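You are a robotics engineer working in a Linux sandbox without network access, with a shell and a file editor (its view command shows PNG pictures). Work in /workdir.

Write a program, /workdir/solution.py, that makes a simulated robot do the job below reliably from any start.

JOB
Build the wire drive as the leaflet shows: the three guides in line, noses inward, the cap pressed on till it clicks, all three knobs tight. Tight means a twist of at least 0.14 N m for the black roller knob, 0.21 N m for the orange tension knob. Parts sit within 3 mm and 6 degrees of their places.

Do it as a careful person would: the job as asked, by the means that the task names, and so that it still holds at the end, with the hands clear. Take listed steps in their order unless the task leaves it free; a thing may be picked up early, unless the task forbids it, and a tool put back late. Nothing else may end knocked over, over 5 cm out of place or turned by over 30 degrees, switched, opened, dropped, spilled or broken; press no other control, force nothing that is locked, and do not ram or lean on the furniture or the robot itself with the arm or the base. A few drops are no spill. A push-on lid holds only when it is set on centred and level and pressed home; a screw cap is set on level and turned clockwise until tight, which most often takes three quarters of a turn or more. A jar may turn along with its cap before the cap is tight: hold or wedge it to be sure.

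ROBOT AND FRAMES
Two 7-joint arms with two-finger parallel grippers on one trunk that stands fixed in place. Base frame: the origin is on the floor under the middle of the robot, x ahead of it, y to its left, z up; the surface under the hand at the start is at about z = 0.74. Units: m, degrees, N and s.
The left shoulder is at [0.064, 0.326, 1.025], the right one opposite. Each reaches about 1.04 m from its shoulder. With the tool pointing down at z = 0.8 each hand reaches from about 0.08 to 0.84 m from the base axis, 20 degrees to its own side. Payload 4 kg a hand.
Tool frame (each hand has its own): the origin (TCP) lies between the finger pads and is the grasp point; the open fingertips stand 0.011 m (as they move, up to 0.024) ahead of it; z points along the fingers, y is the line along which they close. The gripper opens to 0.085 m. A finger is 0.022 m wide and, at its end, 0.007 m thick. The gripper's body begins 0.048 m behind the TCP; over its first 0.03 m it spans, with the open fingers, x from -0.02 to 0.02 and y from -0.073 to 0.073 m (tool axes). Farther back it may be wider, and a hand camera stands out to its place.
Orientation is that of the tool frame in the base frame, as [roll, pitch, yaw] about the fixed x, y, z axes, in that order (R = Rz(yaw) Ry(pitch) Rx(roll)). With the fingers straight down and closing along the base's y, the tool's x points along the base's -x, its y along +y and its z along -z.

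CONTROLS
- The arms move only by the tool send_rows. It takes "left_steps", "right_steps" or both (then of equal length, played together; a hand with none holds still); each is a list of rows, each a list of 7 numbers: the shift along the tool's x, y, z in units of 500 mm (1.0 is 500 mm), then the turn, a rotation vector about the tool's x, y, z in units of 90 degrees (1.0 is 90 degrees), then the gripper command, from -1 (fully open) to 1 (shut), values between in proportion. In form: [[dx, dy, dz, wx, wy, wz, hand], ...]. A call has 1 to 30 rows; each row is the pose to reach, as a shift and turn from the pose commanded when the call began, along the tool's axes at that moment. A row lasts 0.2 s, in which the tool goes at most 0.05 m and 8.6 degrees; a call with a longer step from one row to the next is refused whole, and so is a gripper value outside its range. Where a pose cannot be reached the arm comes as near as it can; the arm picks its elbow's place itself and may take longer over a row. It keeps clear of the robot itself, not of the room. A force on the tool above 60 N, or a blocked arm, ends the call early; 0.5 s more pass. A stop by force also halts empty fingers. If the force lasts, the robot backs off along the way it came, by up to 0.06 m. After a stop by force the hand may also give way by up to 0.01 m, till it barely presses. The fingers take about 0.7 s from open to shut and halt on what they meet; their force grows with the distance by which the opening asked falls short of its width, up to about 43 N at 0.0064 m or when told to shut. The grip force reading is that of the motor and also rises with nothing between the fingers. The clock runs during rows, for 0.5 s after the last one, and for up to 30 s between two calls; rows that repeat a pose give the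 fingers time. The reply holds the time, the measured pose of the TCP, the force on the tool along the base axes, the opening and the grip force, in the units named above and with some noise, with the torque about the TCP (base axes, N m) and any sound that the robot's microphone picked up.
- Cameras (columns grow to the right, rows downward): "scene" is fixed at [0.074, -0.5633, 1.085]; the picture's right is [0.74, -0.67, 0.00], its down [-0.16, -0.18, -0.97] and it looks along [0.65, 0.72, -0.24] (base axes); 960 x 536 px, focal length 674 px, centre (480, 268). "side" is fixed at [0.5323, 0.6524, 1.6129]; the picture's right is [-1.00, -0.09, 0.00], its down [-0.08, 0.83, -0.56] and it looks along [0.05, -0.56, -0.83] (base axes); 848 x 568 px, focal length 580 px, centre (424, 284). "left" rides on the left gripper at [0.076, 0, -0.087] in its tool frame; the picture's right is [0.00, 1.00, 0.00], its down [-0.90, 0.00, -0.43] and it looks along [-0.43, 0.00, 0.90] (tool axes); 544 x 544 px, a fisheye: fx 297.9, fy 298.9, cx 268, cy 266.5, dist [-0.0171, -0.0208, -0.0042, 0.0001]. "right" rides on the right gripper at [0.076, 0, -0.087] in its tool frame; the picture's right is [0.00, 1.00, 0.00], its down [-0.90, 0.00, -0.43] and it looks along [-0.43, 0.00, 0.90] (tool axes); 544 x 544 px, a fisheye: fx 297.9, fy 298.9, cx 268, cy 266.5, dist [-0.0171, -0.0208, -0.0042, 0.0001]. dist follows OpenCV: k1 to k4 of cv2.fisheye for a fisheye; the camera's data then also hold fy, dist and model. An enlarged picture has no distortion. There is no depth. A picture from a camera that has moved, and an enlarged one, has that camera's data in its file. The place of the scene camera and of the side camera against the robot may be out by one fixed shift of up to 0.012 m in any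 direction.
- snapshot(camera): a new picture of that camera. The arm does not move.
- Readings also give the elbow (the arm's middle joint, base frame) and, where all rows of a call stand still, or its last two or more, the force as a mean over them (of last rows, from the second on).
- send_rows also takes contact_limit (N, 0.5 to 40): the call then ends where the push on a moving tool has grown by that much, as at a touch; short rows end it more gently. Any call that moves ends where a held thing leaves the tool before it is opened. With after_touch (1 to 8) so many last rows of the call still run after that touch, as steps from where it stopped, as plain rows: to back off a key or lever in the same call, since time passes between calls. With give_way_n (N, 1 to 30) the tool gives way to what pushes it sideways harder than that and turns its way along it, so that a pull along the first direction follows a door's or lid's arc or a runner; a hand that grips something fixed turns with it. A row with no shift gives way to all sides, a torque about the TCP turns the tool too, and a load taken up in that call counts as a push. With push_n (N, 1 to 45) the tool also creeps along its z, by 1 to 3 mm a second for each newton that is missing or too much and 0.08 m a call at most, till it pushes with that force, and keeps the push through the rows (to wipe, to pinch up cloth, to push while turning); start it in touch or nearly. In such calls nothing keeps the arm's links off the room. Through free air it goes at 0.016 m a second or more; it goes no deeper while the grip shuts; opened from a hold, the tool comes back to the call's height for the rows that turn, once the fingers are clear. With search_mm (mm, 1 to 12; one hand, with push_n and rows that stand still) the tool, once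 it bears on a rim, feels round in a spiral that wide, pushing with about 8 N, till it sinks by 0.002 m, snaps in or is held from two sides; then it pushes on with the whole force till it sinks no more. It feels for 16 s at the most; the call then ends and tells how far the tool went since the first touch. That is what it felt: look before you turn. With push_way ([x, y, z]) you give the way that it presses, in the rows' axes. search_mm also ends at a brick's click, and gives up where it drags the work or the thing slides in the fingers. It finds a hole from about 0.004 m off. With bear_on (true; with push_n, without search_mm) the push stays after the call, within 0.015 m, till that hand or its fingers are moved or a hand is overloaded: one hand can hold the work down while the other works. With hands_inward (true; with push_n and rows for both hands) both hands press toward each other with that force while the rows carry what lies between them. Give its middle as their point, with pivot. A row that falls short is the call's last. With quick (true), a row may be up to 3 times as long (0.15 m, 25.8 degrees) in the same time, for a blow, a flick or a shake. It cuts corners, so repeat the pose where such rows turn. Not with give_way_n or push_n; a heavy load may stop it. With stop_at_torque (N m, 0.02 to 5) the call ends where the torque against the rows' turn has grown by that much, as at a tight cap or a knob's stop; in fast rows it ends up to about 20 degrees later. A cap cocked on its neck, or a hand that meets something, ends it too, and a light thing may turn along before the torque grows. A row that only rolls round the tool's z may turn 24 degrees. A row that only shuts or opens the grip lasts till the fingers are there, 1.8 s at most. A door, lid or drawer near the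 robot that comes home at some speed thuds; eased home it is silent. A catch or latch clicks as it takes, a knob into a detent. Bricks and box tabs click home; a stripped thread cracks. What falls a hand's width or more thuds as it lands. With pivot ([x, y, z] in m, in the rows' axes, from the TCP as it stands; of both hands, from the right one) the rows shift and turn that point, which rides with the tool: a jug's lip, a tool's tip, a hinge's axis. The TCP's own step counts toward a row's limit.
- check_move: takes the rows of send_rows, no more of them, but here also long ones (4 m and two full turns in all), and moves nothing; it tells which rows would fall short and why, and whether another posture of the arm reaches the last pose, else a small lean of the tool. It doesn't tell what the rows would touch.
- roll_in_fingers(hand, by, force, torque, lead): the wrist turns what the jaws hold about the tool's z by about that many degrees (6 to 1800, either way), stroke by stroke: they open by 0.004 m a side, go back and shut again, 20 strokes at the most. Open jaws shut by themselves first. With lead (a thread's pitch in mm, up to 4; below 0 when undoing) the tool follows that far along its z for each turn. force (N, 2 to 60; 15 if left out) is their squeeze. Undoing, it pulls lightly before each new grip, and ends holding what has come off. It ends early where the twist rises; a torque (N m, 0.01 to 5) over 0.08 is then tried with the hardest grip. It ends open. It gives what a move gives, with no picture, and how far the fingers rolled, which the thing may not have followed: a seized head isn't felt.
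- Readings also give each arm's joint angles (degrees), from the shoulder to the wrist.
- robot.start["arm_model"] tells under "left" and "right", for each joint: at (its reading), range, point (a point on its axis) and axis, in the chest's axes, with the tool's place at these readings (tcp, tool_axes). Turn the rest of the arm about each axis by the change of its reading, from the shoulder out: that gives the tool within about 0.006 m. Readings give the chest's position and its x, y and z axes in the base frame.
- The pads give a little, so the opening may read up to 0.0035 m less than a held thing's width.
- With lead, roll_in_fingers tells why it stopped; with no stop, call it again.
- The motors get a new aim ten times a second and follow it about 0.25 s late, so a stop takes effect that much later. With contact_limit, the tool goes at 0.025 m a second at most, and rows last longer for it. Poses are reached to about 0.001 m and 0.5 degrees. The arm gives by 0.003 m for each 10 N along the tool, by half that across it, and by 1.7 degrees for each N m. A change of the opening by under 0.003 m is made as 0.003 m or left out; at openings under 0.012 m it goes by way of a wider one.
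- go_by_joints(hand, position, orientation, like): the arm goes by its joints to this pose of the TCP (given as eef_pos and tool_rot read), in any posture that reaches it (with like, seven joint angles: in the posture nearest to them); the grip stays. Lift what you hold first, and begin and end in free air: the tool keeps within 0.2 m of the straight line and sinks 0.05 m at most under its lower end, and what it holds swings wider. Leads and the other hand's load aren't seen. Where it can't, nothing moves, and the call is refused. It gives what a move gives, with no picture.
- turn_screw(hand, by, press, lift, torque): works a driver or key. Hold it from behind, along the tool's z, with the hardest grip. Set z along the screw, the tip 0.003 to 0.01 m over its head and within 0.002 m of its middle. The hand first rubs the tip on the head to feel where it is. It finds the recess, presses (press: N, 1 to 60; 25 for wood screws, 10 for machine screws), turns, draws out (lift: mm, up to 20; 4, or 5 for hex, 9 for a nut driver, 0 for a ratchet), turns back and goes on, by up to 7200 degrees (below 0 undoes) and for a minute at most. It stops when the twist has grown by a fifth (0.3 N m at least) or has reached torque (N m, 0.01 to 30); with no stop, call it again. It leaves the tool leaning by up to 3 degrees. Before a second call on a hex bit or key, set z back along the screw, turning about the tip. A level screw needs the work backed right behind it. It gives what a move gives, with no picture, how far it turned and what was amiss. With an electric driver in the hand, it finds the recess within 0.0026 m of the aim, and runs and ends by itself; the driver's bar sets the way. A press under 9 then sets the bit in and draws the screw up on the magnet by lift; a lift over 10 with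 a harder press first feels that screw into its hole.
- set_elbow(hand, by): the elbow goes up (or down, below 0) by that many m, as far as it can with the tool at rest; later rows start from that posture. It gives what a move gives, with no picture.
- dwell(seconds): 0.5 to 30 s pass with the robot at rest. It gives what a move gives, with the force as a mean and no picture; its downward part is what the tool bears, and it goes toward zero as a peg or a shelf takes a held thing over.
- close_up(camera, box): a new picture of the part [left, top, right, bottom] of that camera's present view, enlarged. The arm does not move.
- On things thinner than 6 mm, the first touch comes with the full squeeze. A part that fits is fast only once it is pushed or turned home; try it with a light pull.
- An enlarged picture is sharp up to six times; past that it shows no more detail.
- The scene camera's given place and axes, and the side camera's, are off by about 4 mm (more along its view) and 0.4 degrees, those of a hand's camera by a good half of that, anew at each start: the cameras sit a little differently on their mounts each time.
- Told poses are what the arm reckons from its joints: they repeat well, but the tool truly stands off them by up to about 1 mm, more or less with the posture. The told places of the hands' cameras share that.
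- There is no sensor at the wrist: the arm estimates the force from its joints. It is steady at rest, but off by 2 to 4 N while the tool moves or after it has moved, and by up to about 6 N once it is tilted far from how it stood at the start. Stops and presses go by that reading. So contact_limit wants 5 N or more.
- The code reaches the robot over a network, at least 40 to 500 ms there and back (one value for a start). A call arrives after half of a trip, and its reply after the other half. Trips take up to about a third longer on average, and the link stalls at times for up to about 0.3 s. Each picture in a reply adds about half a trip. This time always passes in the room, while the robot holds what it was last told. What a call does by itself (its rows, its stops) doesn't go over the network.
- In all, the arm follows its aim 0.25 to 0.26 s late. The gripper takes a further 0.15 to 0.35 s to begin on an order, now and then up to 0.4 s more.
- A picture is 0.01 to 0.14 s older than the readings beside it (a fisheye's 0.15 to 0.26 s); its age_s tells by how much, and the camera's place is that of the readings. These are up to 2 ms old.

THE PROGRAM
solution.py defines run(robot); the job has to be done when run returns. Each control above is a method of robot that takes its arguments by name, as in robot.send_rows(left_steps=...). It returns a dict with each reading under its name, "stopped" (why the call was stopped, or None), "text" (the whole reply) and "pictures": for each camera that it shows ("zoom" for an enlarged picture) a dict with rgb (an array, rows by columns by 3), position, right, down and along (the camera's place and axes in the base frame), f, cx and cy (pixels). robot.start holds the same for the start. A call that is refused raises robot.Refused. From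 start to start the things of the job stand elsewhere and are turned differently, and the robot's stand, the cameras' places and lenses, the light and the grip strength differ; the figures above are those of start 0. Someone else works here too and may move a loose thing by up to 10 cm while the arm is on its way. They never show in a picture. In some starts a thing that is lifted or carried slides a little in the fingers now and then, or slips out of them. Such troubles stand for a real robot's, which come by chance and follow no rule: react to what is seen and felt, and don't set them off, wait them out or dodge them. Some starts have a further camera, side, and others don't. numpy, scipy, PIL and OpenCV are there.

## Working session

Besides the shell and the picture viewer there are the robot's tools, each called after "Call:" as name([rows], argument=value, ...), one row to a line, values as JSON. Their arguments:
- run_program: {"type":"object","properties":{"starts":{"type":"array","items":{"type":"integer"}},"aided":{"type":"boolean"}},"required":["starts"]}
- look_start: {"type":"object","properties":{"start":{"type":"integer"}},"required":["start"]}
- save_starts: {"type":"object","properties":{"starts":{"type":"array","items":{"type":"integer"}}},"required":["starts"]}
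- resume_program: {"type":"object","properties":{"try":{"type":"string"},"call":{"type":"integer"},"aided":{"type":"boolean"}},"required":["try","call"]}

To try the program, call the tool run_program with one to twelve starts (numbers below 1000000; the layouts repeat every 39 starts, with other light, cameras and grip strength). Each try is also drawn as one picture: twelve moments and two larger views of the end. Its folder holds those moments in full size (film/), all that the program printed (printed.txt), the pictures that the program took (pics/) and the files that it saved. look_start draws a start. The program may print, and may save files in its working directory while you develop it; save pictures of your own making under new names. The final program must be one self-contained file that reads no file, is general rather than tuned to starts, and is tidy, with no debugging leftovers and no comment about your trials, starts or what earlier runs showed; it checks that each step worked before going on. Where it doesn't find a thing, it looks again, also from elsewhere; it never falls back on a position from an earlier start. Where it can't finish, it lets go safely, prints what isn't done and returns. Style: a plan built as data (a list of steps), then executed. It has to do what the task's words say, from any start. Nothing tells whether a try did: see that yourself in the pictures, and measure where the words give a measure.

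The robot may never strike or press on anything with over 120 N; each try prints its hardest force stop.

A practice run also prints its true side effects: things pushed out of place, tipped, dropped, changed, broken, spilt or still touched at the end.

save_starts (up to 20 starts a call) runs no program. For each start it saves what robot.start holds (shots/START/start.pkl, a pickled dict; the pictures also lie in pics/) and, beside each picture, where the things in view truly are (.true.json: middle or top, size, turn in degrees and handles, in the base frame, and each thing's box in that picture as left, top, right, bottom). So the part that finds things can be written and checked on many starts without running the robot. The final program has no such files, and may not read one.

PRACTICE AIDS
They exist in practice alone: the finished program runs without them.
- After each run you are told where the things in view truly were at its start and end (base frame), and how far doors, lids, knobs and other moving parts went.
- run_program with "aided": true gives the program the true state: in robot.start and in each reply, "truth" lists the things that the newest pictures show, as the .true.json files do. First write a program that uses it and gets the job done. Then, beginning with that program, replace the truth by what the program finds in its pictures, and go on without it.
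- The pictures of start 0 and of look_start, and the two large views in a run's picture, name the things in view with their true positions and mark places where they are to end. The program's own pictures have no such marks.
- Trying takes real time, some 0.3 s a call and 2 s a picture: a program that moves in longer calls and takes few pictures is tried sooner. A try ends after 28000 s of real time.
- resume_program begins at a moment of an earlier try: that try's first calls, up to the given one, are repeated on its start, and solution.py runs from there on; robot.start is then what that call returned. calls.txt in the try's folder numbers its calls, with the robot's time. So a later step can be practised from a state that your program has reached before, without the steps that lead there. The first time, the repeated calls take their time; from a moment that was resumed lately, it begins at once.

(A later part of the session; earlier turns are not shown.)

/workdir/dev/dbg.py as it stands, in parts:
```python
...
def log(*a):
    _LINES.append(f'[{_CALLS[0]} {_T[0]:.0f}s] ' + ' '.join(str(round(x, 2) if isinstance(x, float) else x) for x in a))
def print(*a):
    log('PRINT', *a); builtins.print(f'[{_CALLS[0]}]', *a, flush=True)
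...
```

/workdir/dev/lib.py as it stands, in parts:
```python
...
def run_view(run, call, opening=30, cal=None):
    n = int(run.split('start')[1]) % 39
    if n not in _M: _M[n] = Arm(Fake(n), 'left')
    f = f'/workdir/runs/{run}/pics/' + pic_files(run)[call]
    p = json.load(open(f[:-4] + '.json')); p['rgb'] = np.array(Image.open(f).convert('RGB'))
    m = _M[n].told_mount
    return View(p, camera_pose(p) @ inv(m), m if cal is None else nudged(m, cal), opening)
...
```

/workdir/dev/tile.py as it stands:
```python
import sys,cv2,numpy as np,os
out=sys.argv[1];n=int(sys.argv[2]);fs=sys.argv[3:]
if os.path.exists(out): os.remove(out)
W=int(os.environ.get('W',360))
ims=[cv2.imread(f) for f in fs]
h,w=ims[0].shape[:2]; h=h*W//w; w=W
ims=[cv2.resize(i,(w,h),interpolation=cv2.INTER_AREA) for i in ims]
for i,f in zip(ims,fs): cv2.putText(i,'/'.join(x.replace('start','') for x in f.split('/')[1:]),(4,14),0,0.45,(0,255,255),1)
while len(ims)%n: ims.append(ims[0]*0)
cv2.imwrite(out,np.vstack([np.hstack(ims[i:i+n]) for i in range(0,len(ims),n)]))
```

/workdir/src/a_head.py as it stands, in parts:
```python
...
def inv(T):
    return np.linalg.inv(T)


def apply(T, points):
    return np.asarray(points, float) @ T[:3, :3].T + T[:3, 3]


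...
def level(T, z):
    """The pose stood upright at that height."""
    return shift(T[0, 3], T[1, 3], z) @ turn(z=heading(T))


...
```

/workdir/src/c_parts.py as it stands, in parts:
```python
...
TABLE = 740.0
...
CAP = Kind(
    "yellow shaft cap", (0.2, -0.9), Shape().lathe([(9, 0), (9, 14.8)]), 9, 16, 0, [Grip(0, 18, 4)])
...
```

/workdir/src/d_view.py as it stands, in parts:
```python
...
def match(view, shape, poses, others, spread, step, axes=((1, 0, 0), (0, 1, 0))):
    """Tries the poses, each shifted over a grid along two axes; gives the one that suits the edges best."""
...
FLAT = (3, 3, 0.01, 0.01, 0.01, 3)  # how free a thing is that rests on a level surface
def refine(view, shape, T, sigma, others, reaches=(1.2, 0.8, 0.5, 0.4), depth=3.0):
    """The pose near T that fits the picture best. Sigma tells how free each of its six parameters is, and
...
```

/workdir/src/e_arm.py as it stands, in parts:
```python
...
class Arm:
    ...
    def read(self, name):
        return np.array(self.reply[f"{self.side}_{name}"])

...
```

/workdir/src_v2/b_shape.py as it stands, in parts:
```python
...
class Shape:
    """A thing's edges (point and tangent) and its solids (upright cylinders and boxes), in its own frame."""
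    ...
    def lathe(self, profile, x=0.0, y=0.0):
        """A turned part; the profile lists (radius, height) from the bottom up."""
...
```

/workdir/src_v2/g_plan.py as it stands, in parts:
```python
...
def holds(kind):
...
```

```bash
cd /workdir && grep -B2 "did not close" runs/014_start{8,17}/log.txt runs/013_start7/log.txt | cut -c1-200; grep -h "hold-fit" runs/014_start*/log.txt | awk '{for(i=1;i<=NF;i++) if($i=="depth") print $(i+2)}' | sort -n | head -12 | tr '\n' ' '; W=400 python3 dev/tile.py /tmp/a.png 3 runs/014_start8/v0171_take.jpg runs/014_start17/v0188_take.jpg runs/014_start17/v0251_take.jpg
```

```text
runs/014_start8/log.txt-[165 255s]   move {'contact_limit': 8} [-0.33 -0.4  -0.05  0.02 -0.1  -0.2 ] [-1.5  1.5  1. ] 
runs/014_start8/log.txt-[171 260s]   take yellow shaft cap 0.0 0 [-3.6 -3.6  0.   0.   0.   0. ] depth 0.0 v0171_take
runs/014_start8/log.txt:[171 260s] PRINT yellow shaft cap: the fingers did not close on it as they should
--
runs/014_start17/log.txt-[182 261s]   move {'contact_limit': 8} [-0.48  1.03 -0.31 -0.15 -0.13 -0.  ] [-0.6 -0.5 -1.3] 
runs/014_start17/log.txt-[188 266s]   take yellow shaft cap 0.34 80 [-0.07 -0.29 -0.    0.    0.    0.  ] depth 4.59 v0188_take
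runs/014_start17/log.txt:[188 266s] PRINT yellow shaft cap: the fingers did not close on it as they should
--
runs/014_start17/log.txt-[245 340s]   move {'contact_limit': 8} [ 0.01 -0.26  0.04  0.1   0.01  0.19] [-0.2 -1.2 -2. ] 
runs/014_start17/log.txt-[251 345s]   take black drive gear -0.0 110 [-2.03 -1.72  0.    0.    0.    1.6 ] depth -0.24 v0251_take
runs/014_start17/log.txt:[251 345s] PRINT black drive gear: the fingers did not close on it as they should
--
runs/013_start7/log.txt-[439 883s]   move {'contact_limit': 8} [ 0.06  0.45 -0.03 -0.18  0.47 -0.21] [ 2.1  1.1 -0.6] 
runs/013_start7/log.txt-[445 888s]   take geared pressure roller 0.04 220 [ 3.68 -3.22 -0.01  0.   -0.    1.62] v0445_take
runs/013_start7/log.txt:[445 888s] PRINT geared pressure roller: the fingers did not close on it as they should
0.36 0.42 0.43 0.45 0.45 0.46 0.46 0.47 0.47 0.47 0.48 0.48 
```

View /tmp/a.png

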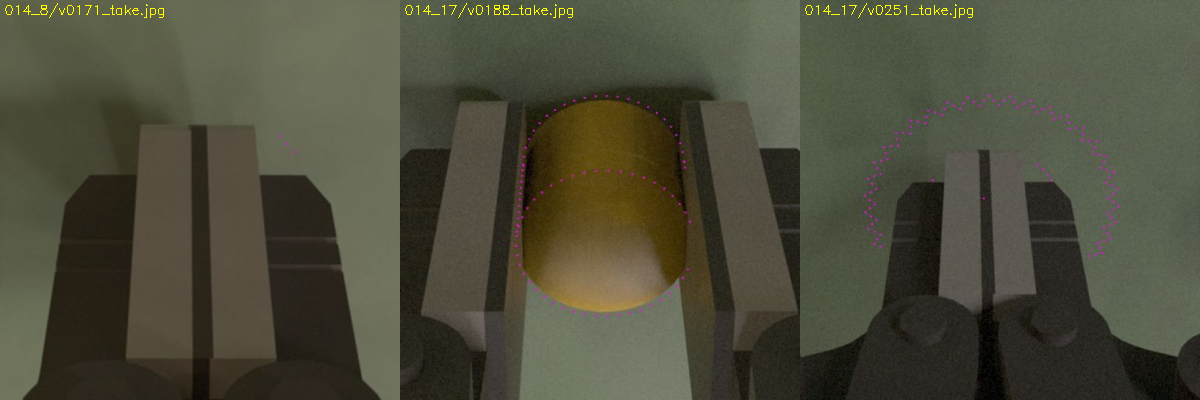

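```bash
cd /workdir && cat > dev/t7.py <<'EOF'
exec(open('/workdir/dev/lib.py').read())
def cals(run):
    return {l.split('CAL ')[1].split()[0]: np.array(l.split('[')[2].strip(' ]\n').split(), float) for l in open(f'runs/{run}/log.txt') if 'CAL ' in l}
data = []
for run in sorted(os.listdir('runs')):
    if not run.startswith(('014')): continue
    cal = cals(run); k = 0
    for l in open(f'runs/{run}/log.txt'):
        if 'TAKE' in l: k = 0; side = 'left' if ' left ' in l else 'right'; tilt = int(l.split(side)[1].split()[0])
        if ' take yellow' in l:
            k += 1
            if k == 2 and float(l.split('cap ')[1].split()[0]) > 0.2:
                v = run_view(run, int(l[1:].split()[0]), 17.7, cal[side])
                hold = next(h for h in holds(CAP) if h.tilt == tilt)
                data.append((v, level(v.tool @ inv(hold.tool), TABLE), run))
for prof in ([(9, 0), (9, 14.8)], [(9, 0.8), (9, 14.3)], [(8.8, 0.5), (8.8, 14.5)], [(8.8, 1), (8.8, 14)], [(8.7, 0), (8.7, 14.8)], [(9, 1.2), (9, 14.)], [(9, 1.5), (9, 14.8)],[(9, 1.), (9, 13.3)]):
    sh = Shape().lathe(prof); out = []
    for v, T, run in data:
        f = refine(v, sh, match(v, sh, [T], [], 3, 1.2), FLAT, [], depth=0.5)
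        out.append((f.score, *apply(inv(v.tool), f.pose[:3, 3])[:2] - apply(inv(v.tool), T[:3, 3])[:2]))
    out = np.array(out); print(prof, out[:, 0], out[:, 0].mean().round(2), out[:, 1:].mean(0))
EOF
python3 dev/t7.py
```

```text
[(9, 0), (9, 14.8)] [0.71 0.76 0.61 0.73 0.75 0.46 0.57 0.8  0.73 0.69 0.85 0.76] 0.7 [0.03 0.  ]
[(9, 0.8), (9, 14.3)] [0.85 0.89 0.62 0.85 0.89 0.5  0.71 0.9  0.84 0.83 0.88 0.88] 0.8 [-0.28  0.01]
[(8.8, 0.5), (8.8, 14.5)] [0.86 0.88 0.53 0.86 0.9  0.46 0.75 0.89 0.84 0.86 0.88 0.89] 0.8 [-0.19  0.04]
[(8.8, 1), (8.8, 14)] [0.8  0.82 0.62 0.79 0.88 0.49 0.71 0.89 0.74 0.84 0.87 0.84] 0.78 [-0.25  0.05]
[(8.7, 0), (8.7, 14.8)] [0.57 0.57 0.36 0.73 0.35 0.4  0.56 0.84 0.44 0.39 0.87 0.42] 0.54 [-0.2   0.04]
[(9, 1.2), (9, 14.0)] [0.82 0.86 0.62 0.82 0.88 0.46 0.66 0.89 0.75 0.82 0.89 0.87] 0.78 [-0.43  0.04]
[(9, 1.5), (9, 14.8)] [0.85 0.88 0.61 0.84 0.87 0.47 0.7  0.88 0.83 0.8  0.88 0.87] 0.79 [0.08 0.  ]
[(9, 1.0), (9, 13.3)] [0.69 0.72 0.56 0.69 0.74 0.41 0.57 0.78 0.65 0.73 0.88 0.74] 0.68 [-0.95  0.05]
```

```bash
cd /workdir && awk '/REACH screw/{n++} n>=3' runs/014_start0/log.txt | cut -c1-210 | head -70; echo ...; awk '/REACH screw/{n++} n==1' runs/014_start4/log.txt | cut -c1-330 | head -24
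```

```text
[641 1224s] REACH screw right 10 14.82
[643 1227s]   move {'contact_limit': 8} [-0.26 -0.63 -0.51  0.61  0.08  0.17] [-0.5 -1.7  1. ] 
[643 1227s]   leeway [-95, 40]
[646 1235s]   call send_rows heard None stopped in row 12 (right hand): the torque grew by the amount asked; the commanded pose is now the measured one {} [710.6 -22.3 894.9] [ 17.   59.7 -23.3  40.5  18.4  72.
[647 1237s]   stroke (135, 'stopped in row 12 (right hand): the torque grew by the amount asked; the commanded pose is now the measured one')
[648 1237s]   sight orange tension knob 0.78 92 [-2.5  -1.94  0.   -0.    0.   -1.37] depth -7.12 v0648_sight
[648 1237s]   leeway [-85, 55]
[651 1248s]   stroke (54.0, None)
[652 1248s]   sight orange tension knob 0.8 92 [-3.19  0.86  0.    0.    0.   16.81] depth -6.84 v0652_sight
[652 1248s]   leeway [-30, 105]
[656 1262s]   stroke (135, None)
[656 1262s]   leeway [0, 140]
[660 1281s]   stroke (140, None)
[660 1281s]   leeway [0, 135]
[664 1297s]   stroke (135, None)
[664 1297s]   leeway [0, 140]
[668 1315s]   stroke (140, None)
[668 1315s]   leeway [0, 140]
[672 1331s]   stroke (140, None)
[672 1331s]   leeway [0, 140]
[676 1347s]   stroke (140, None)
[676 1347s]   leeway [0, 140]
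[680 1362s]   stroke (140, None)
[680 1362s]   leeway [0, 0]
[683 1372s]   stroke (0, None)
[683 1372s]   leeway [0, 0]
[686 1383s]   stroke (0, None)
[686 1383s]   leeway [0, 0]
[689 1393s]   stroke (0, None)
[689 1393s]   leeway [0, 0]
[692 1403s]   stroke (0, None)
[692 1403s]   leeway [0, 0]
[695 1413s]   stroke (0, None)
[695 1413s]   leeway [0, 0]
[698 1423s]   stroke (0, None)
[698 1423s]   leeway [0, 0]
[701 1434s]   stroke (0, None)
[701 1434s]   leeway [0, 0]
[704 1444s]   stroke (0, None)
[704 1444s]   leeway [0, 0]
[707 1454s]   stroke (0, None)
[707 1454s]   leeway [0, 0]
[710 1465s]   stroke (0, None)
[710 1465s]   leeway [0, 0]
[713 1475s]   stroke (0, None)
[713 1475s]   leeway [0, 0]
[716 1485s]   stroke (0, None)
[716 1485s]   leeway [0, 0]
[719 1495s]   stroke (0, None)
[719 1495s]   leeway [0, 0]
[722 1505s]   stroke (0, None)
[722 1505s]   leeway [0, 0]
[725 1516s]   stroke (0, None)
[725 1516s]   leeway [0, 0]
[728 1526s]   stroke (0, None)
[728 1526s]   leeway [0, 0]
[731 1536s]   stroke (0, None)
[731 1536s]   leeway [0, 0]
[734 1546s]   stroke (0, None)
[734 1546s]   leeway [0, 0]
[737 1556s]   stroke (0, None)
[737 1556s]   leeway [0, 0]
[740 1567s]   stroke (0, None)
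[740 1567s]   leeway [0, 0]
[743 1577s]   stroke (0, None)
[743 1577s]   leeway [0, 0]
[746 1587s]   stroke (0, None)
[746 1587s]   leeway [0, 0]
[749 1598s]   stroke (0, None)
[749 1598s]   leeway [0, 0]
...
[361 548s] REACH screw right 0 0.0
[366 554s]   move {'contact_limit': 8} [ 0.59 -0.82  0.28  0.02 -0.22  0.11] [-0.9 -1.3  0.9] 
[367 620s]   call roll_in_fingers heard None None {'fingers rolled': 980.0, 'strokes': 6} [676.7 -41.4 878.2] [  33.4   61.5   28.6   38.3  -24.3   83.3 -160.1] 
[372 683s]   call roll_in_fingers heard None None {'fingers rolled': 720.0, 'strokes': 5} [676.7 -41.7 877.4] [  31.7   61.8   25.1   36.8  -22.3   84.3 -161. ] 
[374 724s]   call roll_in_fingers heard None the twist at the wrist rose to the torque asked for {'fingers rolled': 270.0, 'strokes': 4} [676.3 -41.6 876.7] [ 25.8  61.7   3.6  35.2  -3.5  83.6 -36.2] 
[379 728s]   sight black roller knob 0.7 159 [ 0.2   0.04 -0.    0.    0.    1.52] depth 0.61 v0379_sight
[379 728s]   leeway [-115, 170]
[381 732s]   call send_rows heard None stopped in row 3 (right hand): the torque grew by the amount asked; the commanded pose is now the measured one {} [677.3 -41.7 876.9] [ 26.3  61.    4.6  36.7  -3.7  82.1 -40.3] 
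[382 734s]   stroke (67.5, 'stopped in row 3 (right hand): the torque grew by the amount asked; the commanded pose is now the measured one')
[383 734s]   sight black roller knob 0.72 161 [ 0.14  0.03 -0.    0.    0.    1.54] depth 0.79 v0383_sight
[384 735s] TAKE black roller knob [708.27 350.43] 0.65 left 0 Grip(heading=22.5, width=25.5, tips=12) rolls 31.49 104.44
[388 743s]   call set_elbow heard None None {} [330.  478.8 999.9] [ 32.5   4.2  66.7 113.6  -4.4  64.9  -9.5] 
[392 749s]   take black roller knob 0.8 161 [ 1.11  2.59 -0.   -0.    0.    0.19] depth 1.2 v0392_take
[394 753s]   move {'contact_limit': 8} [-0.08  0.18 -0.17 -0.19  0.11  0.12] [ 0.6 -0.9 -0.2] 
[400 759s]   take black roller knob 0.75 161 [ 0.25  0.38 -0.   -0.    0.    0.27] depth 1.26 v0400_take
[400 759s]   gripped 25.9 27.7 [-0.17  0.24 -0.07  0.13  0.25 -0.27] ('true', array([ 0.39,  0.4 , 23.7 ]), 0)
[405 766s]   base sight_base 0.78 [-0.51 -0.03 -0.   -0.    0.   -0.58] v0405_base
[406 766s]   hold-fit [-0.03  0.06 -0.25 -0.12 -0.5  -0.08] depth 1.56 0.77 25.9 v0406_hold ('true', array([-0.21,  0.11, 24.7 ]), 0)
[412 773s]   move {'contact_limit': 10} [ 0.17  0.12  2.35 -0.06  0.01  0.06] [-0.5 -0.9  5.4] 
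[413 773s]   hold-fit [ 0.01  0.01  0.65  0.01  0.65 -0.37] depth -0.41 0.67 25.9 v0413_hold ('true', array([ 0.1 ,  0.45, 24.4 ]), 0)
[413 773s]   leeway [-170, 50]
[417 785s]   check_seat black roller knob 0.76 161 [ 0.49 -0.09 -0.    0.    0.   14.22] depth 1.28 v0417_check_seat
[421 794s]   base sight_base 0.76 [ 0.14  0.07 -0.   -0.    0.    0.03] v0421_base
```

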